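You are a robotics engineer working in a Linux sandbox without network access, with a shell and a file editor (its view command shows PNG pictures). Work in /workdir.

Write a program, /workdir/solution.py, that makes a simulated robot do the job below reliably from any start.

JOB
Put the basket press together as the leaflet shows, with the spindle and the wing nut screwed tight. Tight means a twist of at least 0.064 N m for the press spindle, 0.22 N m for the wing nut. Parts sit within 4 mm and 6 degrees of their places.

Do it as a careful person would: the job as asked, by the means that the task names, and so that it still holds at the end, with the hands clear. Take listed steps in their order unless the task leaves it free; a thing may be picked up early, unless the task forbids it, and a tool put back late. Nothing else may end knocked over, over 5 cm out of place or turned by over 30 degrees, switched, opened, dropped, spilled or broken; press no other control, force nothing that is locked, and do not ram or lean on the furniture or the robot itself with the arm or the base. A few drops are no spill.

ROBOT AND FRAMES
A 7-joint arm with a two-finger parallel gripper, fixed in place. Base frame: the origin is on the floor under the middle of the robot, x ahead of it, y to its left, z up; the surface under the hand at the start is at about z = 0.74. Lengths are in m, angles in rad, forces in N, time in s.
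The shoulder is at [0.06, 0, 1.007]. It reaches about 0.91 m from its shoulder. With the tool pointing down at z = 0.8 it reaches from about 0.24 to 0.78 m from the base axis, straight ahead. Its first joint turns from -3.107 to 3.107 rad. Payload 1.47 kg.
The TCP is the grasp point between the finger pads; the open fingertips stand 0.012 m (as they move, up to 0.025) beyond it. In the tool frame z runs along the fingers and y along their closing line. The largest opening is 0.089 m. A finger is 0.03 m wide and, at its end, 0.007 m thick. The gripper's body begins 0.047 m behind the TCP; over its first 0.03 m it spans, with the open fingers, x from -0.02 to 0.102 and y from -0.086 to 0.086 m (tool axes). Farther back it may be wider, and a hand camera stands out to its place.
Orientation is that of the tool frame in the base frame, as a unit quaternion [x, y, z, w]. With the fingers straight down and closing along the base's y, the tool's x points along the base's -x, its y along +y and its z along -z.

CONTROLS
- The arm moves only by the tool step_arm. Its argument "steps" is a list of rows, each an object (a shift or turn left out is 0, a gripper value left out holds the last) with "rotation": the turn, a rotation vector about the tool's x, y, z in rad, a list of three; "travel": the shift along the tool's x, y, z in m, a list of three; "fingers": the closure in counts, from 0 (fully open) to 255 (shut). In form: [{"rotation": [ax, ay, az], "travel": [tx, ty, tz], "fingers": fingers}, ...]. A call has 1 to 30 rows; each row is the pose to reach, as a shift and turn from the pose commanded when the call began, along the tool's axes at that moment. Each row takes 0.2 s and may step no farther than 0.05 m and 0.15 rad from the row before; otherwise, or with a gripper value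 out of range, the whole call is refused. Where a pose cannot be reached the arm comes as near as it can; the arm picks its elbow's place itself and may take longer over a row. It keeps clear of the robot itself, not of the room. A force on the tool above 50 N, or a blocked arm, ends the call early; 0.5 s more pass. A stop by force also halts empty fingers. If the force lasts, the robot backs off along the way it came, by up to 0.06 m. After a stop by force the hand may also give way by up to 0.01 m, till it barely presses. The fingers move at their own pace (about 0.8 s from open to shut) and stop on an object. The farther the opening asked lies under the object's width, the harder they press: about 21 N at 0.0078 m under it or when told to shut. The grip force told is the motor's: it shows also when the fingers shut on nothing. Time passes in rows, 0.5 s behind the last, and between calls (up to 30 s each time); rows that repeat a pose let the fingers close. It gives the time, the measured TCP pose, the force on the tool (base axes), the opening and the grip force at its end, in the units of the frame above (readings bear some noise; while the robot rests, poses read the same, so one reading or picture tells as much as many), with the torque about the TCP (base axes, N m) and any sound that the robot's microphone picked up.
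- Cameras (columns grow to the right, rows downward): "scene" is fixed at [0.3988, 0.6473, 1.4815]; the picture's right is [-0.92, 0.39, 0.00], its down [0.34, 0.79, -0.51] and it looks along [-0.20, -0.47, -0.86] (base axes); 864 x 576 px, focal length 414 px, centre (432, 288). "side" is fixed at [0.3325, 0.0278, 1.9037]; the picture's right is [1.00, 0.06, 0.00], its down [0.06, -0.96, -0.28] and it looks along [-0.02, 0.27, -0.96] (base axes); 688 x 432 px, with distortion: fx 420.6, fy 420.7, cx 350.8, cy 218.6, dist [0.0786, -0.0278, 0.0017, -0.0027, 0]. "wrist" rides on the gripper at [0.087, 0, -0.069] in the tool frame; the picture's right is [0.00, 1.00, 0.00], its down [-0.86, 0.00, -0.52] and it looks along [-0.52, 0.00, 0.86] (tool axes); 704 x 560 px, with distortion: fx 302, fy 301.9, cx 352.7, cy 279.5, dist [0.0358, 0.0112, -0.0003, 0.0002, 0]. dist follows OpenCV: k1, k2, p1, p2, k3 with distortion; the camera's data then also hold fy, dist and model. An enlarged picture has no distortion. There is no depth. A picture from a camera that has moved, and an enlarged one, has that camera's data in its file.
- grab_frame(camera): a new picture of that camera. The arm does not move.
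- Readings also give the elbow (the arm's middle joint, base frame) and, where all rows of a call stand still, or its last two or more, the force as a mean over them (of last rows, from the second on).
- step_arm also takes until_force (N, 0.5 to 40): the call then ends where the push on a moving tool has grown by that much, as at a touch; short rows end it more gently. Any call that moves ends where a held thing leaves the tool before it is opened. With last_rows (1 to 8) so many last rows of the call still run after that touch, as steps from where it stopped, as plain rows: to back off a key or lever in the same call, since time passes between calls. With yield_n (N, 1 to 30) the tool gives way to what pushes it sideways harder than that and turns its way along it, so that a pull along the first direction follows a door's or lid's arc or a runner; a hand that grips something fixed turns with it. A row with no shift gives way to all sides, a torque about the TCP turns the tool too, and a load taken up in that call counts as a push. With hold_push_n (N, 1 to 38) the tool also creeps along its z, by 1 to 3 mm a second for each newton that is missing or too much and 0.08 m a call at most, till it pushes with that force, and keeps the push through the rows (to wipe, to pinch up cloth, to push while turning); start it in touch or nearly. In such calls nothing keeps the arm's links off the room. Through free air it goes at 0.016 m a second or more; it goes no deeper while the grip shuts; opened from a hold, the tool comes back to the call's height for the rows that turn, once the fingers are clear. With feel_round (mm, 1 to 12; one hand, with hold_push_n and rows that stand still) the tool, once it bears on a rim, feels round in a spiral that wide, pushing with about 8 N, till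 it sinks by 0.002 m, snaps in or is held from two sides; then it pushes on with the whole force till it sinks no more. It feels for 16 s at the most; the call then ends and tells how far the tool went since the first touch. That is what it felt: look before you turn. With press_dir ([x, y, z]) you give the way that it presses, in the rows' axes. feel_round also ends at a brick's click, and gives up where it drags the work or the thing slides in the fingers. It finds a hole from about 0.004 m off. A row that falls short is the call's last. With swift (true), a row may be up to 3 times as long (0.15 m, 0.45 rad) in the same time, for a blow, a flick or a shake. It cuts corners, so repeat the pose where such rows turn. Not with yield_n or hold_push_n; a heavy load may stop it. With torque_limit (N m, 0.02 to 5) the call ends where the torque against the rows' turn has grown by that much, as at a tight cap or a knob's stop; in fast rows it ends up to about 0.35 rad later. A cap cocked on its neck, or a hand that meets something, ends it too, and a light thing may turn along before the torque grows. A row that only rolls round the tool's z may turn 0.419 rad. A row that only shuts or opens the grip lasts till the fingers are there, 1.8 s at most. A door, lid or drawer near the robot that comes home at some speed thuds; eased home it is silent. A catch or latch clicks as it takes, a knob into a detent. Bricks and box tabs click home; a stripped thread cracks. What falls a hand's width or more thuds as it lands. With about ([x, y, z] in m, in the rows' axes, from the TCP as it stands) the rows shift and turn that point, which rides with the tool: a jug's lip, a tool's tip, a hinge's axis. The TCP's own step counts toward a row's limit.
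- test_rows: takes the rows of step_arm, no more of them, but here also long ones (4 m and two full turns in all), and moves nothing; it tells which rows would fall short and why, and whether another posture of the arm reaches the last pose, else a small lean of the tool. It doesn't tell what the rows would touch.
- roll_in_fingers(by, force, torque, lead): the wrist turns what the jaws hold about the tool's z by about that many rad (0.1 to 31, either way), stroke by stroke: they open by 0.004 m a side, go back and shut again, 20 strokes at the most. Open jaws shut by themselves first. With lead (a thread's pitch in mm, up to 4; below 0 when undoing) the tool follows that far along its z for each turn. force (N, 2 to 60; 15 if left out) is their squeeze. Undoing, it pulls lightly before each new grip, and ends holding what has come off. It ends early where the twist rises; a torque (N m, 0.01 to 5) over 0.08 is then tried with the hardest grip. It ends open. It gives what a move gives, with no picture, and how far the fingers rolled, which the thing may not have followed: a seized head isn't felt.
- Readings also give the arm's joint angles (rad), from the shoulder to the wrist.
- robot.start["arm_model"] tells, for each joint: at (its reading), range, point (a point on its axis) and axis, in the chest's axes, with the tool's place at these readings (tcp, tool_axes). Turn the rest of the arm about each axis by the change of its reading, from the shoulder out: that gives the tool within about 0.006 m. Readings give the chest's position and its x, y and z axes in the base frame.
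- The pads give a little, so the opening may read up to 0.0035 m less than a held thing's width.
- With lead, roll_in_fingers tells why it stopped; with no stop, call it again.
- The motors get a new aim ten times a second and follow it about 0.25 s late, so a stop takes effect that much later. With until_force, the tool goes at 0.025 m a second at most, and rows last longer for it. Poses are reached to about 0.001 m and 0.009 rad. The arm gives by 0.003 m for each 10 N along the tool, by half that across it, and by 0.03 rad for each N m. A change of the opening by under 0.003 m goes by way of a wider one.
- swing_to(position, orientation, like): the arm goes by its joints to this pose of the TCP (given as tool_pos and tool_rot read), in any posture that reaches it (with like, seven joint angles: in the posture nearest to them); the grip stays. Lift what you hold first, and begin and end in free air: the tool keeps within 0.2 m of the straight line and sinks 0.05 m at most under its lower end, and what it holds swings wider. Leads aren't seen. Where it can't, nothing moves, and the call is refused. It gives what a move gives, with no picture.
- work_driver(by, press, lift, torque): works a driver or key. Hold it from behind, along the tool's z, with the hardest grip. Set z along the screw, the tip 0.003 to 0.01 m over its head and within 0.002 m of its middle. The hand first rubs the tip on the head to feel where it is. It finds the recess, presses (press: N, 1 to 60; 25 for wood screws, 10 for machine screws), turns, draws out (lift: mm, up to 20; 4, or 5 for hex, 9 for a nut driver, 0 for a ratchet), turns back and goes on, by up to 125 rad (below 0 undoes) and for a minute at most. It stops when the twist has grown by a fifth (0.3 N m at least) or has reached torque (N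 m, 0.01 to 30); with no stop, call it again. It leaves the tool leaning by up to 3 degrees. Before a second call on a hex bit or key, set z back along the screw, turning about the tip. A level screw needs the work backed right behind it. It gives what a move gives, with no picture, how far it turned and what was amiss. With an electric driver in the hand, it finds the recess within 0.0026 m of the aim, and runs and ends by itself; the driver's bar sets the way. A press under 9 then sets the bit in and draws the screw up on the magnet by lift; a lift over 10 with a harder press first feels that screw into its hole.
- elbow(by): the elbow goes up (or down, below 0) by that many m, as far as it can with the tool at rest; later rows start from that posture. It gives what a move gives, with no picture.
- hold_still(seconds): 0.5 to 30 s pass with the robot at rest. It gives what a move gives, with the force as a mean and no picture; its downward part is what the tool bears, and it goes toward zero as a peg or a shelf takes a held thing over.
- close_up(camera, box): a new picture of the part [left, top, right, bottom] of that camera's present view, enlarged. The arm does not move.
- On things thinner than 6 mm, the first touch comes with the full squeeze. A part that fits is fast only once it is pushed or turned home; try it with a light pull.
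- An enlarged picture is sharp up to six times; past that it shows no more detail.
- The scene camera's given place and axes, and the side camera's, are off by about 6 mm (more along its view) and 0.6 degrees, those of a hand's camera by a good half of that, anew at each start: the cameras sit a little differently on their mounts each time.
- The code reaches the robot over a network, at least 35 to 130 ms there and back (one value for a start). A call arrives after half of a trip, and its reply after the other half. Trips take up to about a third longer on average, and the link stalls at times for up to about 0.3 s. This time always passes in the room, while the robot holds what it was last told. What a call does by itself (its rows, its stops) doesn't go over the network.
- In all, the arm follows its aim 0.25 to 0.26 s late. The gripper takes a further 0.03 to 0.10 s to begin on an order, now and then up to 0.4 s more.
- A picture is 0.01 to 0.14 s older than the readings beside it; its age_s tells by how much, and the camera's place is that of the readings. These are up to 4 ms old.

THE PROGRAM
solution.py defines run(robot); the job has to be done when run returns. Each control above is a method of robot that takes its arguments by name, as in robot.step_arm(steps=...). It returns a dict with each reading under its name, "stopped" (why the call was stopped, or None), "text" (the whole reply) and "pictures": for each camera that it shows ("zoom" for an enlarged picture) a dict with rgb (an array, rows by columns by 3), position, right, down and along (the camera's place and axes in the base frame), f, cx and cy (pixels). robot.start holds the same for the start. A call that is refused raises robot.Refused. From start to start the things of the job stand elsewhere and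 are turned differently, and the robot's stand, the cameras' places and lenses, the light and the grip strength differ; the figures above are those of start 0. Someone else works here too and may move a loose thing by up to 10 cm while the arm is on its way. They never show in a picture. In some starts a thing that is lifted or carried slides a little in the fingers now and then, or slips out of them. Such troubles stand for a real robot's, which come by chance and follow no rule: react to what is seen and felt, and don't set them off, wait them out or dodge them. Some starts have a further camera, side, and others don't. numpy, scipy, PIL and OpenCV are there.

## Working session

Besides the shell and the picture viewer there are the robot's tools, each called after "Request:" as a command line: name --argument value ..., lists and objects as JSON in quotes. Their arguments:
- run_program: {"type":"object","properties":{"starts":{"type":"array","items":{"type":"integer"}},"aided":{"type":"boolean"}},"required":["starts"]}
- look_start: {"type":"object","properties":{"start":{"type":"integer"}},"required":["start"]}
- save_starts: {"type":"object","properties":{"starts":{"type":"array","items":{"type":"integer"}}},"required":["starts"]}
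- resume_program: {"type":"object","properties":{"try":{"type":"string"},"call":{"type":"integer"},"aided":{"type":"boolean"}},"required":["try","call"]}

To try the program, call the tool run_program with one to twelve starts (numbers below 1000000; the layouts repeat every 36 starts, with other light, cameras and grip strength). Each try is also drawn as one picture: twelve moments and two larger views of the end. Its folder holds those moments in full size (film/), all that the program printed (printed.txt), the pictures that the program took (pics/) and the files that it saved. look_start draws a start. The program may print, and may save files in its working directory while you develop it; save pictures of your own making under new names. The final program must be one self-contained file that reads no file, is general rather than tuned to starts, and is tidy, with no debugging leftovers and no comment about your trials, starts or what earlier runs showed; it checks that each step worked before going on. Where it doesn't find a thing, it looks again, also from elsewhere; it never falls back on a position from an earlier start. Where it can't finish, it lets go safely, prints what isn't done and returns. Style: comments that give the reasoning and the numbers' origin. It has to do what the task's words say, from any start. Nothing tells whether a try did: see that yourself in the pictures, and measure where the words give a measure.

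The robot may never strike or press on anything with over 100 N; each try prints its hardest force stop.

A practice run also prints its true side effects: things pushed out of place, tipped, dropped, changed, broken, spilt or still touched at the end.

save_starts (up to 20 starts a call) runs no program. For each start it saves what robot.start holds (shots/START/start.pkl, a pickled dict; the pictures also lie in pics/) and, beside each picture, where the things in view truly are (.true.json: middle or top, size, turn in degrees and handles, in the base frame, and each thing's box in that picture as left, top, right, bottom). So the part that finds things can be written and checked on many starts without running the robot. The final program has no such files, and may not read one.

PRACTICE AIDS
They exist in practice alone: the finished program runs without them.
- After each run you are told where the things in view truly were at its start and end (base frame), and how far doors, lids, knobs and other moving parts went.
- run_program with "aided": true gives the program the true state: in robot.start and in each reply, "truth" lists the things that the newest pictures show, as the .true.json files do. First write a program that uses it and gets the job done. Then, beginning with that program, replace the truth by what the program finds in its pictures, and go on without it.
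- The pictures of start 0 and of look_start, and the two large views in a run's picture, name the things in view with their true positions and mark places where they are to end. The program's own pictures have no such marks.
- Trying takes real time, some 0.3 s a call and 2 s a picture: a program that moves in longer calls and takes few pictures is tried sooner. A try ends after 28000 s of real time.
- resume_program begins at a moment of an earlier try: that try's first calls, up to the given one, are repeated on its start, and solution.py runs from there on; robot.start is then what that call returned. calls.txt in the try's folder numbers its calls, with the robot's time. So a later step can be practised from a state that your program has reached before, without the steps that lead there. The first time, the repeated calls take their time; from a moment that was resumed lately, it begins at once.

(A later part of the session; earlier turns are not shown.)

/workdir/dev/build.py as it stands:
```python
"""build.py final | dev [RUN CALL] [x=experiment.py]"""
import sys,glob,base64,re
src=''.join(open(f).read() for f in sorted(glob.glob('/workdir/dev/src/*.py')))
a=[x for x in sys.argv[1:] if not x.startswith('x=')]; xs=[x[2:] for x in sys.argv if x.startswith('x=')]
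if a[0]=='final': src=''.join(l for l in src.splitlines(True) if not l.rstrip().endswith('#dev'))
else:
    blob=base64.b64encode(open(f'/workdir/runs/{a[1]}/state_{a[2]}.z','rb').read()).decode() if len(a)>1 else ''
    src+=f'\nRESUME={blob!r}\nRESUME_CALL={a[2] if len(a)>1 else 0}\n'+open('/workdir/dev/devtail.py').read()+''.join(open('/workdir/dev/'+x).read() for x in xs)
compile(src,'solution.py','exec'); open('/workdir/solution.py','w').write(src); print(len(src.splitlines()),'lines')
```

Request:
resume_program --try "018_start9" --call 54

```text
start 9: the program ran to its end; ended at 117 s after 21 calls; force stops 0; side effects: none; picture: runs/019_start9/film.png
truly, at the start (base frame, m): press pan middle [0.598, 0.193, 0.773], turned -47.0 degrees; oak stave middle [0.225, 0.403, 0.801], turned -63.0 degrees; oak stave middle [0.246, 0.361, 0.801], turned -63.0 degrees; oak stave middle [0.266, 0.32, 0.801], turned -63.0 degrees; oak stave middle [0.287, 0.279, 0.801], turned -63.0 degrees; oak stave middle [0.308, 0.238, 0.801], turned -63.0 degrees; oak stave middle [0.328, 0.197, 0.801], turned -63.0 degrees; oak stave middle [0.282, 0.431, 0.801], turned -63.0 degrees; oak stave middle [0.303, 0.39, 0.801], turned -63.0 degrees; oak stave middle [0.324, 0.349, 0.801], turned -63.0 degrees; oak stave middle [0.344, 0.308, 0.801], turned -63.0 degrees; oak stave middle [0.365, 0.267, 0.801], turned -63.0 degrees; oak stave middle [0.385, 0.226, 0.801], turned -63.0 degrees; press hoop middle [0.521, 0.468, 0.747], turned 134.0 degrees; drain disc middle [0.928, 0.032, 0.752], turned -58.0 degrees; press follower middle [0.763, -0.01, 0.777], turned -59.0 degrees
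truly, at the end (base frame, m): press pan middle [0.598, 0.193, 0.773], turned -47.0 degrees; oak stave middle [0.225, 0.403, 0.801], turned -63.0 degrees; oak stave middle [0.246, 0.361, 0.801], turned -63.0 degrees; oak stave middle [0.266, 0.32, 0.801], turned -63.0 degrees; oak stave middle [0.287, 0.279, 0.801], turned -63.0 degrees; oak stave middle [0.308, 0.238, 0.801], turned -63.0 degrees; oak stave middle [0.664, 0.212, 0.84], turned -77.0 degrees; oak stave middle [0.282, 0.431, 0.801], turned -63.0 degrees; oak stave middle [0.303, 0.39, 0.801], turned -63.0 degrees; oak stave middle [0.324, 0.349, 0.801], turned -63.0 degrees; oak stave middle [0.344, 0.308, 0.801], turned -63.0 degrees; oak stave middle [0.365, 0.267, 0.801], turned -63.0 degrees; oak stave middle [0.385, 0.226, 0.801], turned -63.0 degrees; press hoop middle [0.521, 0.468, 0.747], turned 134.0 degrees; drain disc middle [0.606, 0.2, 0.797], turned -32.0 degrees; press follower middle [0.763, -0.01, 0.777], turned -59.0 degrees
[54 82] == step stave q [ 1.2  0.5 -0.9  2.5 -0.2 -0.6  0.6]
[54 82] take stave [0.329 0.198 0.746] pick [0.334 0.647 0.819 1.388 0.    0.    0.   ] place [0.641 0.346 0.858 1.455 0.    0.    0.   ] pan
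[56 86] swing from [ 1.192  0.508 -0.888  2.485 -0.206 -0.614  0.569] [ 2.697  0.358 -2.389  2.166  0.337  0.326 -0.091]
[57 90] swung to [ 0.342  0.215  0.014  1.091 -0.005  1.836  0.003] None
[59 94] track rack 0.63 [-0.056 -0.577] -0.00
[64 102] gripped 12.00 [-0.008  0.006  0.117] [0.5, 0.1, 0.6] 28.30
[65 104] way 0.97
[67 107] in hand stave 0.78 [-0.225  0.09   0.066] [ 0.156  0.33  -0.067] 12.00
[67 107] track pan 0.89 [ 0.458 -0.256] 0.00
[72 114] lowered True 0.24 [-0.418  0.175] [0.9, 0.1, -0.2]
[75 117] track pan 0.84 [-0.072  0.092] -0.00
[75 117] measure stave 0.71 [-0.078  0.09  -0.564] [ 0.526 -0.024  0.212]
```

```bash
cd /workdir && ls runs | tail -3 && grep -n "def untangle" -A16 dev/src/50_arm.py && grep -n "def press_hoop" dev/src/80_press.py && python3 dev/build.py dev
```

```text
018_start4
018_start9
019_start9
117:    def untangle(self, empty):
118-        """A wrist that is bent backward may come forward by half a turn of the forearm, and then meets its stop.
119-
120-        So an empty hand is brought back to the usual posture by the joints, high above everything; a hand
121-        that holds something only when it has come to that.
122-        """
123-        joints = self.reply['joint angles']
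124-        if (any if empty else all)([abs(joints[4]) > PI / 2, joints[5] < 0.2]):
125-            self.lift(max(0.01, 1.17 - self.pose[2, 3]))
126-            heading = polar(self.pose[:3, 3])[1]
127-            T = hand_pose(cartesian(0.5, heading, 1.2), heading)
128-            log('swing from', np.array(joints), np.array(self.reply['joint angles']))  #dev
129-            self.call('swing_to', position=T[:3, 3].tolist(), orientation=Rotation.from_matrix(T[:3, :3]).as_quat().tolist(),
130-                      like=[heading, 0, 0, 1.6, 0, 1.6, 0])
131-            log('swung to', np.array(self.reply['joint angles']), self.reply['stopped'])  #dev
132-
133-    def raise_elbow(self):
117:    def press_hoop(self, goal):
1817 lines
```

Request:
run_program --starts '[41,42,43,44,47,48,49,50,51,52,53,54]'

```text
start 41: the program ran to its end; ended at 1088 s after 609 calls; force stops 0; side effects: none; picture: runs/020_start41/film.png
truly, at the start (base frame, m): press pan middle [0.521, 0.263, 0.773], turned -37.0 degrees; oak stave middle [0.108, 0.421, 0.801], turned -51.0 degrees; oak stave middle [0.137, 0.385, 0.801], turned -51.0 degrees; oak stave middle [0.166, 0.349, 0.801], turned -51.0 degrees; oak stave middle [0.195, 0.313, 0.801], turned -51.0 degrees; oak stave middle [0.223, 0.277, 0.801], turned -51.0 degrees; oak stave middle [0.252, 0.241, 0.801], turned -51.0 degrees; oak stave middle [0.158, 0.461, 0.801], turned -51.0 degrees; oak stave middle [0.187, 0.425, 0.801], turned -51.0 degrees; oak stave middle [0.216, 0.389, 0.801], turned -51.0 degrees; oak stave middle [0.245, 0.353, 0.801], turned -51.0 degrees; oak stave middle [0.273, 0.317, 0.801], turned -51.0 degrees; oak stave middle [0.302, 0.281, 0.801], turned -51.0 degrees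; press hoop middle [0.375, 0.473, 0.747], turned -107.0 degrees; drain disc middle [0.873, -0.05, 0.752], turned -163.0 degrees; press follower middle [0.788, 0.069, 0.777], turned -131.0 degrees
truly, at the end (base frame, m): press pan middle [0.521, 0.263, 0.773], turned -37.0 degrees; oak stave middle [0.465, 0.277, 0.84], turned -97.0 degrees; oak stave middle [0.55, 0.212, 0.84], turned -157.0 degrees; oak stave middle [0.534, 0.331, 0.84], turned 173.0 degrees; oak stave middle [0.587, 0.262, 0.84], turned -97.0 degrees; oak stave middle [0.564, 0.319, 0.84], turned 143.0 degrees; oak stave middle [0.583, 0.293, 0.84], turned -67.0 degrees; oak stave middle [0.469, 0.246, 0.84], turned -67.0 degrees; oak stave middle [0.489, 0.22, 0.84], turned 143.0 degrees; oak stave middle [0.519, 0.208, 0.84], turned 173.0 degrees; oak stave middle [0.476, 0.307, 0.84], turned -127.0 degrees; oak stave middle [0.502, 0.327, 0.84], turned -157.0 degrees; oak stave middle [0.576, 0.232, 0.84], turned -127.0 degrees; press hoop middle [0.526, 0.269, 0.886], turned 143.0 degrees; drain disc middle [0.526, 0.269, 0.797], turned -125.0 degrees; press follower middle [0.526, 0.269, 0.846], turned -114.0 degrees
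the follower: stopped in row 8: the held thing left the tool
the washer: stopped in row 7: the held thing left the tool
The press is put together.

start 42: the program ran to its end; ended at 1020 s after 557 calls; force stops 0; side effects: none; picture: runs/020_start42/film.png
truly, at the start (base frame, m): press pan middle [0.523, 0.279, 0.773], turned -48.0 degrees; oak stave middle [0.104, 0.423, 0.801], turned -51.0 degrees; oak stave middle [0.133, 0.387, 0.801], turned -51.0 degrees; oak stave middle [0.161, 0.352, 0.801], turned -51.0 degrees; oak stave middle [0.19, 0.316, 0.801], turned -51.0 degrees; oak stave middle [0.219, 0.28, 0.801], turned -51.0 degrees; oak stave middle [0.248, 0.244, 0.801], turned -51.0 degrees; oak stave middle [0.154, 0.463, 0.801], turned -51.0 degrees; oak stave middle [0.183, 0.428, 0.801], turned -51.0 degrees; oak stave middle [0.211, 0.392, 0.801], turned -51.0 degrees; oak stave middle [0.24, 0.356, 0.801], turned -51.0 degrees; oak stave middle [0.269, 0.32, 0.801], turned -51.0 degrees; oak stave middle [0.298, 0.284, 0.801], turned -51.0 degrees; press hoop middle [0.48, 0.544, 0.747], turned -153.0 degrees; drain disc middle [0.888, 0.007, 0.752], turned -102.0 degrees; press follower middle [0.758, 0.153, 0.777], turned -34.0 degrees
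truly, at the end (base frame, m): press pan middle [0.523, 0.279, 0.773], turned -48.0 degrees; oak stave middle [0.51, 0.226, 0.84], turned 162.0 degrees; oak stave middle [0.488, 0.331, 0.84], turned -138.0 degrees; oak stave middle [0.588, 0.266, 0.84], turned -108.0 degrees; oak stave middle [0.549, 0.343, 0.84], turned 162.0 degrees; oak stave middle [0.59, 0.297, 0.84], turned -79.0 degrees; oak stave middle [0.575, 0.326, 0.84], turned 132.0 degrees; oak stave middle [0.483, 0.243, 0.84], turned 132.0 degrees; oak stave middle [0.469, 0.272, 0.84], turned -78.0 degrees; oak stave middle [0.471, 0.304, 0.84], turned -108.0 degrees; oak stave middle [0.542, 0.224, 0.84], turned -168.0 degrees; oak stave middle [0.571, 0.239, 0.84], turned -138.0 degrees; oak stave middle [0.517, 0.346, 0.84], turned -168.0 degrees; press hoop middle [0.528, 0.285, 0.886], turned 132.0 degrees; drain disc middle [0.529, 0.284, 0.797], turned -47.0 degrees; press follower middle [0.529, 0.284, 0.846], turned 37.0 degrees
The press is put together.

start 43: the program ran to its end; ended at 1053 s after 564 calls; force stops 0; side effects: none; picture: runs/020_start43/film.png
truly, at the start (base frame, m): press pan middle [0.574, 0.195, 0.773], turned -44.0 degrees; oak stave middle [0.164, 0.363, 0.801], turned -50.0 degrees; oak stave middle [0.194, 0.327, 0.801], turned -50.0 degrees; oak stave middle [0.223, 0.292, 0.801], turned -50.0 degrees; oak stave middle [0.253, 0.257, 0.801], turned -50.0 degrees; oak stave middle [0.282, 0.221, 0.801], turned -50.0 degrees; oak stave middle [0.312, 0.186, 0.801], turned -50.0 degrees; oak stave middle [0.213, 0.404, 0.801], turned -50.0 degrees; oak stave middle [0.243, 0.368, 0.801], turned -50.0 degrees; oak stave middle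 [0.272, 0.333, 0.801], turned -50.0 degrees; oak stave middle [0.302, 0.298, 0.801], turned -50.0 degrees; oak stave middle [0.331, 0.262, 0.801], turned -50.0 degrees; oak stave middle [0.361, 0.227, 0.801], turned -50.0 degrees; press hoop middle [0.408, 0.46, 0.747], turned -168.0 degrees; drain disc middle [0.877, 0.018, 0.752], turned 57.0 degrees; press follower middle [0.769, 0.119, 0.777], turned -38.0 degrees
truly, at the end (base frame, m): press pan middle [0.574, 0.195, 0.773], turned -44.0 degrees; oak stave middle [0.596, 0.141, 0.84], turned -164.0 degrees; oak stave middle [0.624, 0.158, 0.84], turned -134.0 degrees; oak stave middle [0.594, 0.261, 0.84], turned 166.0 degrees; oak stave middle [0.64, 0.186, 0.84], turned -104.0 degrees; oak stave middle [0.622, 0.245, 0.84], turned 136.0 degrees; oak stave middle [0.639, 0.218, 0.84], turned 105.0 degrees; oak stave middle [0.52, 0.184, 0.84], turned -74.0 degrees; oak stave middle [0.536, 0.157, 0.84], turned 136.0 degrees; oak stave middle [0.519, 0.216, 0.84], turned -104.0 degrees; oak stave middle [0.564, 0.141, 0.84], turned 166.0 degrees; oak stave middle [0.535, 0.244, 0.84], turned 46.0 degrees; oak stave middle [0.562, 0.261, 0.84], turned 16.0 degrees; press hoop middle [0.579, 0.202, 0.886], turned 136.0 degrees; drain disc middle [0.58, 0.201, 0.797], turned 72.0 degrees; press follower middle [0.579, 0.2, 0.846], turned 8.0 degrees
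The press is put together.

start 44: the program ran to its end; ended at 697 s after 366 calls; force stops 0; side effects: bp block2 on the floor; picture: runs/020_start44/film.png
truly, at the start (base frame, m): press pan middle [0.555, 0.014, 0.773], turned -94.0 degrees; oak stave middle [0.436, 0.411, 0.801], turned -102.0 degrees; oak stave middle [0.426, 0.366, 0.801], turned -102.0 degrees; oak stave middle [0.416, 0.321, 0.801], turned -102.0 degrees; oak stave middle [0.406, 0.276, 0.801], turned -102.0 degrees; oak stave middle [0.397, 0.231, 0.801], turned -102.0 degrees; oak stave middle [0.387, 0.186, 0.801], turned -102.0 degrees; oak stave middle [0.498, 0.397, 0.801], turned -102.0 degrees; oak stave middle [0.489, 0.353, 0.801], turned -102.0 degrees; oak stave middle [0.479, 0.308, 0.801], turned -102.0 degrees; oak stave middle [0.469, 0.263, 0.801], turned -102.0 degrees; oak stave middle [0.459, 0.218, 0.801], turned -102.0 degrees; oak stave middle [0.449, 0.173, 0.801], turned -102.0 degrees; press hoop middle [0.658, 0.3, 0.747], turned 67.0 degrees; drain disc middle [0.663, -0.426, 0.752], turned 168.0 degrees; press follower middle [0.6, -0.178, 0.777], turned -110.0 degrees
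truly, at the end (base frame, m): press pan middle [0.555, 0.013, 0.773], turned -94.0 degrees; oak stave middle [0.508, -0.014, 0.84], turned 116.0 degrees; oak stave middle [0.536, 0.068, 0.84], turned -154.0 degrees; oak stave middle [0.567, 0.075, 0.84], turned 177.0 degrees; oak stave middle [0.597, 0.065, 0.84], turned 146.0 degrees; oak stave middle [0.618, 0.041, 0.84], turned 116.0 degrees; oak stave middle [0.625, 0.009, 0.84], turned -93.0 degrees; oak stave middle [0.501, 0.017, 0.84], turned -93.0 degrees; oak stave middle [0.511, 0.047, 0.84], turned -124.0 degrees; oak stave middle [0.529, -0.039, 0.84], turned 146.0 degrees; oak stave middle [0.56, -0.049, 0.84], turned 176.0 degrees; oak stave middle [0.591, -0.043, 0.84], turned -153.0 degrees; oak stave middle [0.615, -0.022, 0.84], turned -124.0 degrees; press hoop middle [0.564, 0.014, 0.886], turned 86.0 degrees; drain disc middle [0.564, 0.013, 0.797], turned -120.0 degrees; press follower middle [0.564, 0.012, 0.846], turned -99.0 degrees
the lower block: stopped in row 13: the held thing left the tool
Stopped: the block is nowhere to be seen. Not done: the lower block, the upper block, the washer, the wing nut, tightening the wing nut, the last look.

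start 47: the program ran to its end; ended at 1024 s after 566 calls; force stops 0; side effects: none; picture: runs/020_start47/film.png
truly, at the start (base frame, m): press pan middle [0.506, 0.299, 0.773], turned -40.0 degrees; oak stave middle [0.049, 0.46, 0.801], turned -39.0 degrees; oak stave middle [0.085, 0.431, 0.801], turned -39.0 degrees; oak stave middle [0.12, 0.402, 0.801], turned -39.0 degrees; oak stave middle [0.156, 0.373, 0.801], turned -39.0 degrees; oak stave middle [0.192, 0.344, 0.801], turned -39.0 degrees; oak stave middle [0.227, 0.315, 0.801], turned -39.0 degrees; oak stave middle [0.09, 0.51, 0.801], turned -39.0 degrees; oak stave middle [0.125, 0.481, 0.801], turned -39.0 degrees; oak stave middle [0.161, 0.451, 0.801], turned -39.0 degrees; oak stave middle [0.196, 0.422, 0.801], turned -39.0 degrees; oak stave middle [0.232, 0.393, 0.801], turned -39.0 degrees; oak stave middle [0.268, 0.364, 0.801], turned -39.0 degrees; press hoop middle [0.321, 0.575, 0.747], turned 177.0 degrees; drain disc middle [0.807, 0.092, 0.752], turned 45.0 degrees; press follower middle [0.692, 0.212, 0.777], turned -42.0 degrees
truly, at the end (base frame, m): press pan middle [0.506, 0.299, 0.773], turned -40.0 degrees; oak stave middle [0.501, 0.245, 0.84], turned 170.0 degrees; oak stave middle [0.533, 0.248, 0.84], turned -160.0 degrees; oak stave middle [0.521, 0.367, 0.84], turned 170.0 degrees; oak stave middle [0.573, 0.295, 0.84], turned -100.0 degrees; oak stave middle [0.551, 0.354, 0.84], turned 141.0 degrees; oak stave middle [0.569, 0.327, 0.84], turned -70.0 degrees; oak stave middle [0.453, 0.284, 0.84], turned -69.0 degrees; oak stave middle [0.472, 0.258, 0.84], turned 141.0 degrees; oak stave middle [0.45, 0.316, 0.84], turned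 -99.0 degrees; oak stave middle [0.464, 0.345, 0.84], turned -129.0 degrees; oak stave middle [0.49, 0.364, 0.84], turned -159.0 degrees; oak stave middle [0.559, 0.266, 0.84], turned -130.0 degrees; press hoop middle [0.512, 0.307, 0.886], turned 141.0 degrees; drain disc middle [0.512, 0.306, 0.797], turned 80.0 degrees; press follower middle [0.511, 0.305, 0.846], turned 8.0 degrees
The press is put together.

start 48: the program ran to its end; ended at 1021 s after 578 calls; force stops 0; side effects: none; picture: runs/020_start48/film.png
truly, at the start (base frame, m): press pan middle [0.523, 0.264, 0.773], turned -45.0 degrees; oak stave middle [0.146, 0.454, 0.801], turned -60.0 degrees; oak stave middle [0.17, 0.415, 0.801], turned -60.0 degrees; oak stave middle [0.193, 0.375, 0.801], turned -60.0 degrees; oak stave middle [0.216, 0.335, 0.801], turned -60.0 degrees; oak stave middle [0.239, 0.296, 0.801], turned -60.0 degrees; oak stave middle [0.263, 0.256, 0.801], turned -60.0 degrees; oak stave middle [0.202, 0.487, 0.801], turned -60.0 degrees; oak stave middle [0.225, 0.447, 0.801], turned -60.0 degrees; oak stave middle [0.248, 0.407, 0.801], turned -60.0 degrees; oak stave middle [0.271, 0.368, 0.801], turned -60.0 degrees; oak stave middle [0.295, 0.328, 0.801], turned -60.0 degrees; oak stave middle [0.318, 0.288, 0.801], turned -60.0 degrees; press hoop middle [0.37, 0.548, 0.747], turned -32.0 degrees; drain disc middle [0.811, 0.032, 0.752], turned 29.0 degrees; press follower middle [0.685, 0.134, 0.777], turned 145.0 degrees
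truly, at the end (base frame, m): press pan middle [0.523, 0.264, 0.773], turned -45.0 degrees; oak stave middle [0.469, 0.285, 0.84], turned -105.0 degrees; oak stave middle [0.485, 0.313, 0.84], turned -135.0 degrees; oak stave middle [0.573, 0.226, 0.84], turned -135.0 degrees; oak stave middle [0.589, 0.253, 0.84], turned -105.0 degrees; oak stave middle [0.573, 0.313, 0.84], turned 135.0 degrees; oak stave middle [0.589, 0.286, 0.84], turned -75.0 degrees; oak stave middle [0.469, 0.253, 0.84], turned -75.0 degrees; oak stave middle [0.485, 0.225, 0.84], turned 135.0 degrees; oak stave middle [0.513, 0.21, 0.84], turned 165.0 degrees; oak stave middle [0.545, 0.209, 0.84], turned -165.0 degrees; oak stave middle [0.513, 0.329, 0.84], turned -164.0 degrees; oak stave middle [0.545, 0.33, 0.84], turned 165.0 degrees; press hoop middle [0.53, 0.269, 0.886], turned 135.0 degrees; drain disc middle [0.529, 0.269, 0.797], turned 59.0 degrees; press follower middle [0.529, 0.269, 0.846], turned 146.0 degrees
The press is put together.

start 49: the program ran to its end; ended at 1098 s after 576 calls; force stops 0; side effects: none; picture: runs/020_start49/film.png
truly, at the start (base frame, m): press pan middle [0.477, -0.23, 0.773], turned -92.0 degrees; oak stave middle [0.333, 0.2, 0.801], turned -89.0 degrees; oak stave middle [0.334, 0.154, 0.801], turned -89.0 degrees; oak stave middle [0.334, 0.108, 0.801], turned -89.0 degrees; oak stave middle [0.335, 0.062, 0.801], turned -89.0 degrees; oak stave middle [0.336, 0.016, 0.801], turned -89.0 degrees; oak stave middle [0.336, -0.03, 0.801], turned -89.0 degrees; oak stave middle [0.397, 0.201, 0.801], turned -89.0 degrees; oak stave middle [0.397, 0.155, 0.801], turned -89.0 degrees; oak stave middle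 [0.398, 0.109, 0.801], turned -89.0 degrees; oak stave middle [0.399, 0.063, 0.801], turned -89.0 degrees; oak stave middle [0.4, 0.017, 0.801], turned -89.0 degrees; oak stave middle [0.4, -0.029, 0.801], turned -89.0 degrees; press hoop middle [0.574, 0.04, 0.747], turned 134.0 degrees; drain disc middle [0.554, -0.63, 0.752], turned 7.0 degrees; press follower middle [0.581, -0.472, 0.777], turned -172.0 degrees
truly, at the end (base frame, m): press pan middle [0.477, -0.23, 0.773], turned -92.0 degrees; oak stave middle [0.517, -0.178, 0.84], turned 148.0 degrees; oak stave middle [0.482, -0.292, 0.84], turned 178.0 degrees; oak stave middle [0.54, -0.201, 0.84], turned 118.0 degrees; oak stave middle [0.514, -0.285, 0.84], turned -152.0 degrees; oak stave middle [0.537, -0.264, 0.84], turned -122.0 degrees; oak stave middle [0.547, -0.232, 0.84], turned -92.0 degrees; oak stave middle [0.432, -0.197, 0.84], turned -122.0 degrees; oak stave middle [0.423, -0.227, 0.84], turned 88.0 degrees; oak stave middle [0.456, -0.176, 0.84], turned -152.0 degrees; oak stave middle [0.43, -0.259, 0.84], turned 118.0 degrees; oak stave middle [0.452, -0.282, 0.84], turned 147.0 degrees; oak stave middle [0.487, -0.168, 0.84], turned -2.0 degrees; press hoop middle [0.486, -0.23, 0.886], turned 88.0 degrees; drain disc middle [0.485, -0.23, 0.797], turned 19.0 degrees; press follower middle [0.486, -0.23, 0.846], turned -131.0 degrees
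the washer: the fingers missed the washer
the washer: the washer has moved
The press is put together.

start 50: the program ran to its end; ended at 1085 s after 592 calls; force stops 0; side effects: none; picture: runs/020_start50/film.png
truly, at the start (base frame, m): press pan middle [0.491, 0.251, 0.773], turned -48.0 degrees; oak stave middle [0.094, 0.479, 0.801], turned -58.0 degrees; oak stave middle [0.119, 0.44, 0.801], turned -58.0 degrees; oak stave middle [0.143, 0.401, 0.801], turned -58.0 degrees; oak stave middle [0.168, 0.362, 0.801], turned -58.0 degrees; oak stave middle [0.193, 0.323, 0.801], turned -58.0 degrees; oak stave middle [0.217, 0.284, 0.801], turned -58.0 degrees; oak stave middle [0.148, 0.513, 0.801], turned -58.0 degrees; oak stave middle [0.173, 0.474, 0.801], turned -58.0 degrees; oak stave middle [0.198, 0.435, 0.801], turned -58.0 degrees; oak stave middle [0.222, 0.396, 0.801], turned -58.0 degrees; oak stave middle [0.247, 0.358, 0.801], turned -58.0 degrees; oak stave middle [0.272, 0.319, 0.801], turned -58.0 degrees; press hoop middle [0.372, 0.536, 0.747], turned -14.0 degrees; drain disc middle [0.83, 0.063, 0.752], turned 119.0 degrees; press follower middle [0.706, 0.154, 0.777], turned 35.0 degrees
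truly, at the end (base frame, m): press pan middle [0.491, 0.251, 0.773], turned -48.0 degrees; oak stave middle [0.478, 0.198, 0.84], turned 162.0 degrees; oak stave middle [0.51, 0.196, 0.84], turned -168.0 degrees; oak stave middle [0.539, 0.21, 0.84], turned -137.0 degrees; oak stave middle [0.517, 0.315, 0.84], turned 162.0 degrees; oak stave middle [0.558, 0.27, 0.84], turned -78.0 degrees; oak stave middle [0.543, 0.298, 0.84], turned 132.0 degrees; oak stave middle [0.451, 0.215, 0.84], turned 132.0 degrees; oak stave middle [0.436, 0.244, 0.84], turned -78.0 degrees; oak stave middle [0.438, 0.276, 0.84], turned -108.0 degrees; oak stave middle [0.456, 0.302, 0.84], turned -138.0 degrees; oak stave middle [0.484, 0.317, 0.84], turned -168.0 degrees; oak stave middle [0.556, 0.238, 0.84], turned -108.0 degrees; press hoop middle [0.497, 0.257, 0.886], turned -48.0 degrees; drain disc middle [0.498, 0.257, 0.797], turned 146.0 degrees; press follower middle [0.497, 0.256, 0.846], turned 78.0 degrees
the follower: the fingers missed the follower
the follower: the follower has moved
The press is put together.

start 51: the program ran to its end; ended at 737 s after 362 calls; force stops 0; side effects: none; picture: runs/020_start51/film.png
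truly, at the start (base frame, m): press pan middle [0.553, 0.341, 0.773], turned -45.0 degrees; oak stave middle [0.144, 0.491, 0.801], turned -30.0 degrees; oak stave middle [0.184, 0.468, 0.801], turned -30.0 degrees; oak stave middle [0.224, 0.445, 0.801], turned -30.0 degrees; oak stave middle [0.264, 0.422, 0.801], turned -30.0 degrees; oak stave middle [0.304, 0.399, 0.801], turned -30.0 degrees; oak stave middle [0.344, 0.376, 0.801], turned -30.0 degrees; oak stave middle [0.176, 0.546, 0.801], turned -30.0 degrees; oak stave middle [0.216, 0.523, 0.801], turned -30.0 degrees; oak stave middle [0.256, 0.5, 0.801], turned -30.0 degrees; oak stave middle [0.296, 0.478, 0.801], turned -30.0 degrees; oak stave middle [0.336, 0.455, 0.801], turned -30.0 degrees; oak stave middle [0.376, 0.432, 0.801], turned -30.0 degrees; press hoop middle [0.421, 0.606, 0.747], turned -72.0 degrees; drain disc middle [0.808, 0.026, 0.752], turned 105.0 degrees; press follower middle [0.763, 0.209, 0.777], turned -40.0 degrees
truly, at the end (base frame, m): press pan middle [0.553, 0.341, 0.773], turned -45.0 degrees; oak stave middle [0.602, 0.302, 0.84], turned -135.0 degrees; oak stave middle [0.543, 0.406, 0.84], turned -165.0 degrees; oak stave middle [0.618, 0.33, 0.84], turned -105.0 degrees; oak stave middle [0.619, 0.362, 0.84], turned -75.0 degrees; oak stave middle [0.603, 0.39, 0.84], turned -45.0 degrees; oak stave middle [0.574, 0.406, 0.84], turned -15.0 degrees; oak stave middle [0.515, 0.303, 0.84], turned 135.0 degrees; oak stave middle [0.498, 0.331, 0.84], turned -75.0 degrees; oak stave middle [0.543, 0.286, 0.84], turned 165.0 degrees; oak stave middle [0.575, 0.287, 0.84], turned -166.0 degrees; oak stave middle [0.514, 0.391, 0.84], turned 45.0 degrees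; oak stave middle [0.499, 0.362, 0.84], turned 75.0 degrees; press hoop middle [0.558, 0.347, 0.886], turned 135.0 degrees; drain disc middle [0.558, 0.346, 0.797], turned 135.0 degrees; press follower middle [0.559, 0.346, 0.846], turned -10.0 degrees
the drain disc: the fingers missed the drain disc
the drain disc: the drain disc has moved
Stopped: the block stands where the hand can't take it. Not done: the upper block, the washer, the wing nut, tightening the wing nut, the last look.

start 52: the program ran to its end; ended at 1068 s after 568 calls; force stops 0; side effects: none; picture: runs/020_start52/film.png
truly, at the start (base frame, m): press pan middle [0.511, -0.242, 0.773], turned -87.0 degrees; oak stave middle [0.324, 0.135, 0.801], turned -82.0 degrees; oak stave middle [0.33, 0.09, 0.801], turned -82.0 degrees; oak stave middle [0.337, 0.044, 0.801], turned -82.0 degrees; oak stave middle [0.344, -0.001, 0.801], turned -82.0 degrees; oak stave middle [0.351, -0.047, 0.801], turned -82.0 degrees; oak stave middle [0.357, -0.092, 0.801], turned -82.0 degrees; oak stave middle [0.387, 0.144, 0.801], turned -82.0 degrees; oak stave middle [0.394, 0.099, 0.801], turned -82.0 degrees; oak stave middle [0.4, 0.053, 0.801], turned -82.0 degrees; oak stave middle [0.407, 0.008, 0.801], turned -82.0 degrees; oak stave middle [0.414, -0.038, 0.801], turned -82.0 degrees; oak stave middle [0.421, -0.083, 0.801], turned -82.0 degrees; press hoop middle [0.601, 0.02, 0.747], turned -164.0 degrees; drain disc middle [0.552, -0.589, 0.752], turned -80.0 degrees; press follower middle [0.626, -0.422, 0.777], turned 89.0 degrees
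truly, at the end (base frame, m): press pan middle [0.511, -0.242, 0.773], turned -87.0 degrees; oak stave middle [0.571, -0.208, 0.84], turned 123.0 degrees; oak stave middle [0.58, -0.238, 0.84], turned 93.0 degrees; oak stave middle [0.574, -0.27, 0.84], turned 63.0 degrees; oak stave middle [0.552, -0.294, 0.84], turned 33.0 degrees; oak stave middle [0.522, -0.304, 0.84], turned 3.0 degrees; oak stave middle [0.49, -0.297, 0.84], turned -27.0 degrees; oak stave middle [0.485, -0.19, 0.84], turned -147.0 degrees; oak stave middle [0.515, -0.18, 0.84], turned -177.0 degrees; oak stave middle [0.547, -0.186, 0.84], turned 153.0 degrees; oak stave middle [0.467, -0.275, 0.84], turned -57.0 degrees; oak stave middle [0.457, -0.245, 0.84], turned -87.0 degrees; oak stave middle [0.463, -0.213, 0.84], turned -117.0 degrees; press hoop middle [0.518, -0.242, 0.886], turned 93.0 degrees; drain disc middle [0.519, -0.242, 0.797], turned -63.0 degrees; press follower middle [0.519, -0.242, 0.846], turned 152.0 degrees
The press is put together.

start 53: the program ran to its end; ended at 1001 s after 562 calls; force stops 0; side effects: none; picture: runs/020_start53/film.png
truly, at the start (base frame, m): press pan middle [0.375, 0.335, 0.773], turned 142.0 degrees; oak stave middle [0.075, 0.615, 0.801], turned -56.0 degrees; oak stave middle [0.1, 0.577, 0.801], turned -56.0 degrees; oak stave middle [0.126, 0.539, 0.801], turned -56.0 degrees; oak stave middle [0.151, 0.5, 0.801], turned -56.0 degrees; oak stave middle [0.177, 0.462, 0.801], turned -56.0 degrees; oak stave middle [0.202, 0.424, 0.801], turned -56.0 degrees; oak stave middle [0.128, 0.651, 0.801], turned -56.0 degrees; oak stave middle [0.154, 0.613, 0.801], turned -56.0 degrees; oak stave middle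 [0.179, 0.574, 0.801], turned -56.0 degrees; oak stave middle [0.205, 0.536, 0.801], turned -56.0 degrees; oak stave middle [0.23, 0.497, 0.801], turned -56.0 degrees; oak stave middle [0.255, 0.459, 0.801], turned -56.0 degrees; press hoop middle [0.408, 0.687, 0.747], turned -120.0 degrees; drain disc middle [0.786, 0.085, 0.752], turned 9.0 degrees; press follower middle [0.673, 0.316, 0.777], turned 19.0 degrees
truly, at the end (base frame, m): press pan middle [0.375, 0.335, 0.773], turned 142.0 degrees; oak stave middle [0.362, 0.267, 0.84], turned 172.0 degrees; oak stave middle [0.393, 0.271, 0.84], turned -158.0 degrees; oak stave middle [0.419, 0.29, 0.84], turned -129.0 degrees; oak stave middle [0.432, 0.32, 0.84], turned -98.0 degrees; oak stave middle [0.428, 0.352, 0.84], turned -68.0 degrees; oak stave middle [0.409, 0.377, 0.84], turned 142.0 degrees; oak stave middle [0.332, 0.28, 0.84], turned 142.0 degrees; oak stave middle [0.313, 0.305, 0.84], turned -68.0 degrees; oak stave middle [0.309, 0.338, 0.84], turned -98.0 degrees; oak stave middle [0.322, 0.367, 0.84], turned -128.0 degrees; oak stave middle [0.348, 0.386, 0.84], turned -158.0 degrees; oak stave middle [0.379, 0.389, 0.84], turned 172.0 degrees; press hoop middle [0.37, 0.33, 0.887], turned 142.0 degrees; drain disc middle [0.37, 0.328, 0.797], turned 62.0 degrees; press follower middle [0.37, 0.329, 0.846], turned 101.0 degrees
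The press is put together.

start 54: the program ran to its end; ended at 1027 s after 568 calls; force stops 0; side effects: none; picture: runs/020_start54/film.png
truly, at the start (base frame, m): press pan middle [0.552, 0.251, 0.773], turned -133.0 degrees; oak stave middle [0.166, 0.443, 0.801], turned -57.0 degrees; oak stave middle [0.191, 0.404, 0.801], turned -57.0 degrees; oak stave middle [0.216, 0.366, 0.801], turned -57.0 degrees; oak stave middle [0.241, 0.327, 0.801], turned -57.0 degrees; oak stave middle [0.266, 0.288, 0.801], turned -57.0 degrees; oak stave middle [0.291, 0.25, 0.801], turned -57.0 degrees; oak stave middle [0.22, 0.478, 0.801], turned -57.0 degrees; oak stave middle [0.245, 0.439, 0.801], turned -57.0 degrees; oak stave middle [0.27, 0.4, 0.801], turned -57.0 degrees; oak stave middle [0.295, 0.362, 0.801], turned -57.0 degrees; oak stave middle [0.32, 0.323, 0.801], turned -57.0 degrees; oak stave middle [0.345, 0.285, 0.801], turned -57.0 degrees; press hoop middle [0.446, 0.526, 0.747], turned 142.0 degrees; drain disc middle [0.87, 0.012, 0.752], turned -91.0 degrees; press follower middle [0.736, 0.14, 0.777], turned -39.0 degrees
truly, at the end (base frame, m): press pan middle [0.552, 0.251, 0.773], turned -133.0 degrees; oak stave middle [0.497, 0.26, 0.84], turned -103.0 degrees; oak stave middle [0.576, 0.186, 0.84], turned -163.0 degrees; oak stave middle [0.572, 0.306, 0.84], turned 167.0 degrees; oak stave middle [0.618, 0.231, 0.84], turned -103.0 degrees; oak stave middle [0.6, 0.291, 0.84], turned 137.0 degrees; oak stave middle [0.617, 0.264, 0.84], turned -73.0 degrees; oak stave middle [0.498, 0.228, 0.84], turned -73.0 degrees; oak stave middle [0.515, 0.2, 0.84], turned 137.0 degrees; oak stave middle [0.543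, 0.185, 0.84], turned 166.0 degrees; oak stave middle [0.513, 0.288, 0.84], turned -133.0 degrees; oak stave middle [0.54, 0.305, 0.84], turned -163.0 degrees; oak stave middle [0.603, 0.203, 0.84], turned -133.0 degrees; press hoop middle [0.558, 0.246, 0.886], turned 47.0 degrees; drain disc middle [0.557, 0.246, 0.797], turned -29.0 degrees; press follower middle [0.558, 0.246, 0.846], turned 23.0 degrees
The press is put together.
```

```bash
cd /workdir; tail -14 runs/020_start44/log.txt | cut -c1-220; echo; tail -22 runs/020_start51/log.txt | cut -c1-220; echo; grep -h -B4 -A4 'MISHAP' runs/020_start49/log.txt runs/020_start50/log.txt | cut -c1-200 | head -60
```

```text
[334 618] track pan 0.62 [ 0.121 -0.254] 0.00
[338 625] gripped 16.10 [0.12  0.497 0.098] [-1.1, 0.3, -0.6] 25.10
[339 660] !! roll_in_fingers ['mean force: [0.04, -0.1, -0.3]', 'fingers rolled: 6.702', 'strokes: 5', 'stopped: the twist at the wrist rose to the torque asked for']
[339 660] rolled -3.50 0]] fingers rolled: 6.702 strokes: 5 stopped: the twist at the wrist rose to the torque asked for the twist at the wrist rose to the torque asked for
[342 662] track pan 0.69 [ 0.076 -0.401] 0.00
[342 662] measure spindle 0.82 [-0.007  0.089  0.245] [-0.001  0.189  0.   ]
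[342 662] == step the lower block q [ 0.   0.1  0.   1.8 -0.   1.3  0. ]
[342 662] take block [ 0.536 -0.421  0.74 ] pick [ 0.635 -0.724  0.765 -0.062  0.     0.    -0.   ] place [ 0.504  0.026  0.908 -0.087  0.     0.     0.   ] pan
[345 669] track block 0.91 [-0.055  1.394] 0.00
[349 675] gripped 51.00 [ 0.007 -0.05   0.381] [-0.3, 0.7, -0.6] 24.80
[350 676] way 1.03
[351 679] !! step_arm ['heard: thud', 'stopped in row 13: the held thing left the tool; the commanded pose is now the measured one']
[351 679] MISHAP the lower block stopped in row 13: the held thing left the tool 40.00 [ 0.597 -0.185  1.026] [1.8, 3.9, 1.2]
[351 679] == mishap q [-0.2  0.3 -0.2  1.5  0.1  1.3  0. ]

[328 591] gripped 15.70 [-0.612  0.103 -0.571] [0.1, 1.0, -0.6] 28.20
[329 651] rolled -7.70 0]] fingers rolled: 18.5 strokes: 7 None
[332 656] track pan 0.69 [0.111 0.404] 0.00
[332 656] measure spindle 0.79 [-0.057 -0.121 -0.246] [-0.187  0.236 -0.001]
[332 656] == step tightening the spindle q [ 0.5  0.5  0.2  1.2 -0.1  1.4  0.1]
[335 658] track pan 0.62 [-0.198 -0.309] 0.00
[340 667] gripped 16.00 [ 0.056  0.606 -0.373] [-1.6, 1.3, 1.1] 28.10
[341 701] !! roll_in_fingers ['mean force: [-0.07, 0.1, -0.14]', 'fingers rolled: 6.423', 'strokes: 5', 'stopped: the twist at the wrist rose to the torque asked for']
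[341 701] rolled -2.20 0]] fingers rolled: 6.423 strokes: 5 stopped: the twist at the wrist rose to the torque asked for the twist at the wrist rose to the torque asked for
[344 704] track pan 0.70 [0.303 0.153] 0.00
[344 704] measure spindle 0.69 [-0.206  0.17  -0.06 ] [-0.099  0.258  0.001]
[344 704] == step the lower block q [ 0.4  0.5  0.2  1.2 -0.1  1.4 -0. ]
[344 704] take block [0.613 0.173 0.74 ] pick [ 0.579  0.303  0.765 -0.565  0.     0.     0.   ] place [ 0.607  0.608  0.908 -0.083  0.     0.    -0.   ] pan
[347 710] track block 0.91 [0.008 0.703] 0.00
[349 715] gripped 51.30 [-0.425  0.101  0.193] [0.3, 0.7, 0.0] 27.90
[350 716] way 1.03
[352 719] in hand block 0.71 [0.003 0.349 0.039] [ 0.033 -0.411  0.001] 51.30
[352 719] track pan 0.64 [-0.2   -0.073] -0.00
[357 729] lowered False -2.53 [ 0.308 -0.189] [-0.6, 0.4, -0.4]
[360 731] track pan 0.68 [0.132 0.057] -0.00
[360 731] measure block 0.76 [ 0.514 -0.442  0.235] [-0.128  0.088 -0.   ]
[360 731] == step the upper block q [ 0.4  0.5  0.2  1.4 -0.1  1.2  0.2]

[371 769] == step the washer q [-0.2 -0.3 -0.2  2.5 -0.2  0.5  0.2]
[371 769] take washer [ 0.309 -0.522  0.74 ] pick [ 0.578 -1.127  0.766  0.079  0.     0.    -0.   ] place [ 0.484 -0.496  0.953 -0.068  0.     0.    -0.   ] pan
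[374 775] track washer 0.95 [-0.124 -0.17 ] 0.00
[379 782] gripped 25.30 [-0.374 -0.199  0.158] [-0.5, 0.3, -0.6] 0.00
[380 784] MISHAP the washer the fingers missed the washer 55.10 [ 0.308 -0.523  0.766] [-0.5, -0.2, 0.5]
[380 784] == mishap q [-0.7  0.7 -0.5  1.8  0.4  0.8 -0.4]
[383 785] == step the washer q [-0.7  0.6 -0.5  1.8  0.4  0.9 -0.3]
[383 785] take washer [ 0.308 -0.522  0.74 ] pick [ 0.578 -1.127  0.766  0.08   0.     0.    -0.   ] place [ 0.484 -0.496  0.953 -0.068  0.     0.    -0.   ] pan
[386 788] track washer 0.00 [ 5. -5.] 0.00
[392 796] found washer [ 0.354 -0.455  0.74 ]
[392 796] MISHAP the washer the washer has moved 55.10 [ 0.128 -0.473  1.139] [0.8, 0.6, -0.1]
[392 796] == mishap q [-0.7 -0.5 -0.6  2.1 -0.4  0.9  0.3]
[395 799] == step the washer q [-0.7 -0.5 -0.6  2.  -0.4  1.   0.3]
[395 799] take washer [ 0.354 -0.455  0.74 ] pick [ 0.542 -0.997  0.766 -0.574  0.     0.     0.   ] place [ 0.484 -0.496  0.953 -0.068  0.     0.    -0.   ] pan
[398 804] track washer 0.96 [ 0.281 -0.189] 0.00
--
[280 506] == step the follower q [ 0.4  0.1  0.3  2.  -0.   1.1  1.6]
[280 506] take follower [0.707 0.152 0.74 ] pick [ 0.665  0.231  0.818 -0.231  0.     0.     0.   ] place [ 0.506  0.528  0.887  0.207  0.     0.    -0.   ] pan
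[283 511] track follower 0.84 [-0.286  0.614] 0.00
[288 519] gripped 29.30 [ 0.103 -0.012  0.443] [-0.3, -0.2, 0.2] 0.00
[289 520] MISHAP the follower the fingers missed the follower 59.80 [0.707 0.153 0.818] [0.1, -0.4, -0.6]
[289 520] == mishap q [ 0.1  0.8  0.2  1.2 -0.2  1.1  0.3]
[292 522] == step the follower q [ 0.1  0.8  0.2  1.2 -0.2  1.1  0.3]
[292 522] take follower [0.707 0.153 0.74 ] pick [ 0.665  0.232  0.818 -0.232  0.     0.     0.   ] place [ 0.506  0.528  0.887  0.207  0.     0.    -0.   ] pan
[295 525] track follower -0.04 [-1.199 -0.812] 0.00
[297 528] found follower [0.763 0.079 0.74 ]
[297 528] MISHAP the follower the follower has moved 59.80 [0.702 0.152 1.142] [0.2, 0.5, -0.7]
[297 528] == mishap q [ 0.   0.3  0.3  1.4 -0.1  0.9  0.1]
[300 530] == step the follower q [ 0.   0.3  0.3  1.3 -0.1  1.   0.1]
[300 530] take follower [0.763 0.079 0.74 ] pick [ 0.708  0.112  0.818 -0.112  0.     0.     0.   ] place [ 0.506  0.528  0.887  0.207  0.     0.    -0.   ] pan
[303 534] track follower 0.84 [ 0.421 -0.016] 0.00
```

View /workdir/runs/020_start44/film.png

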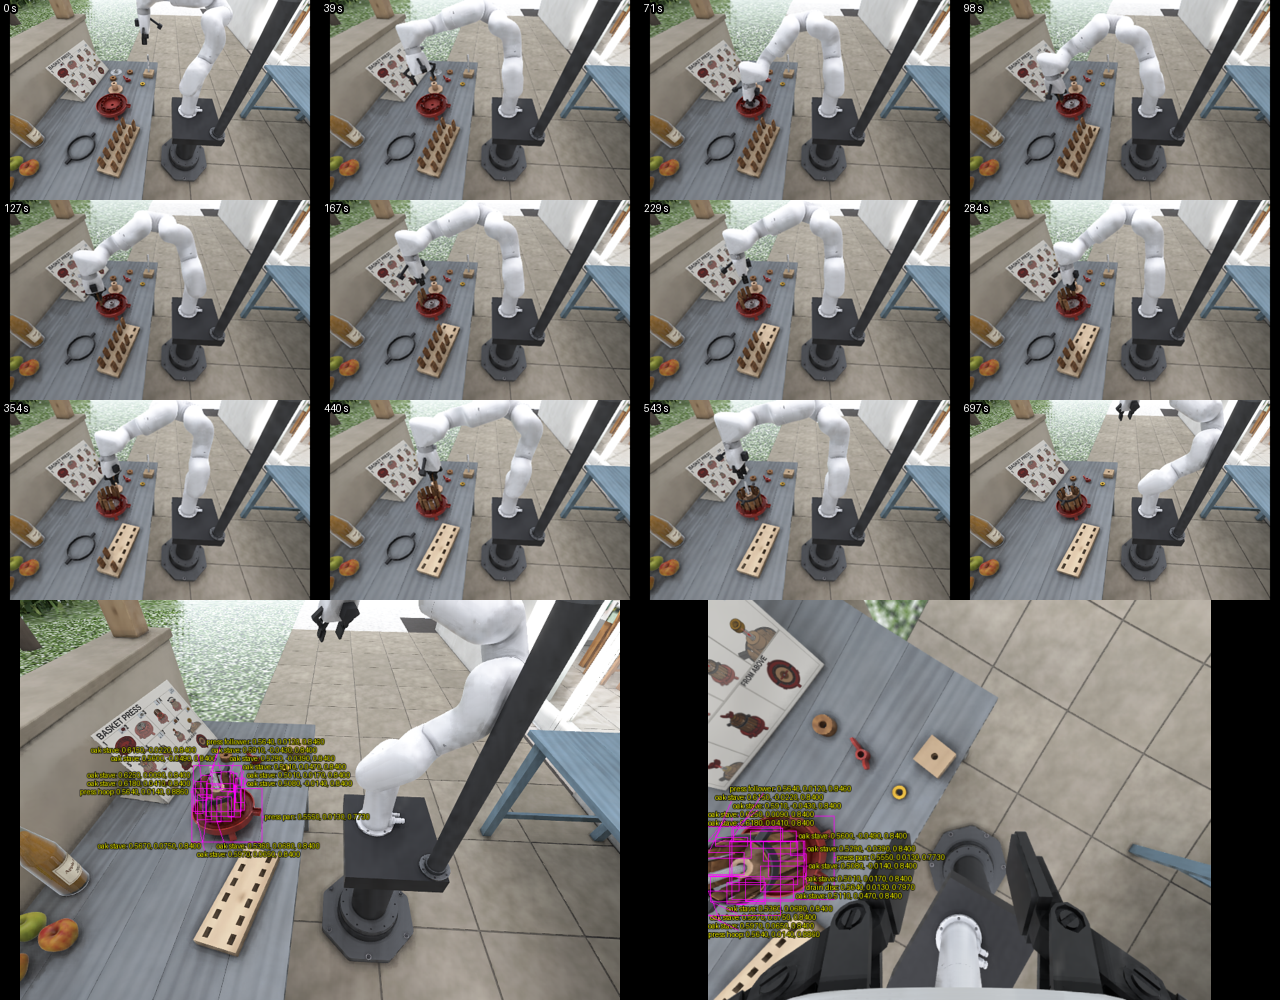

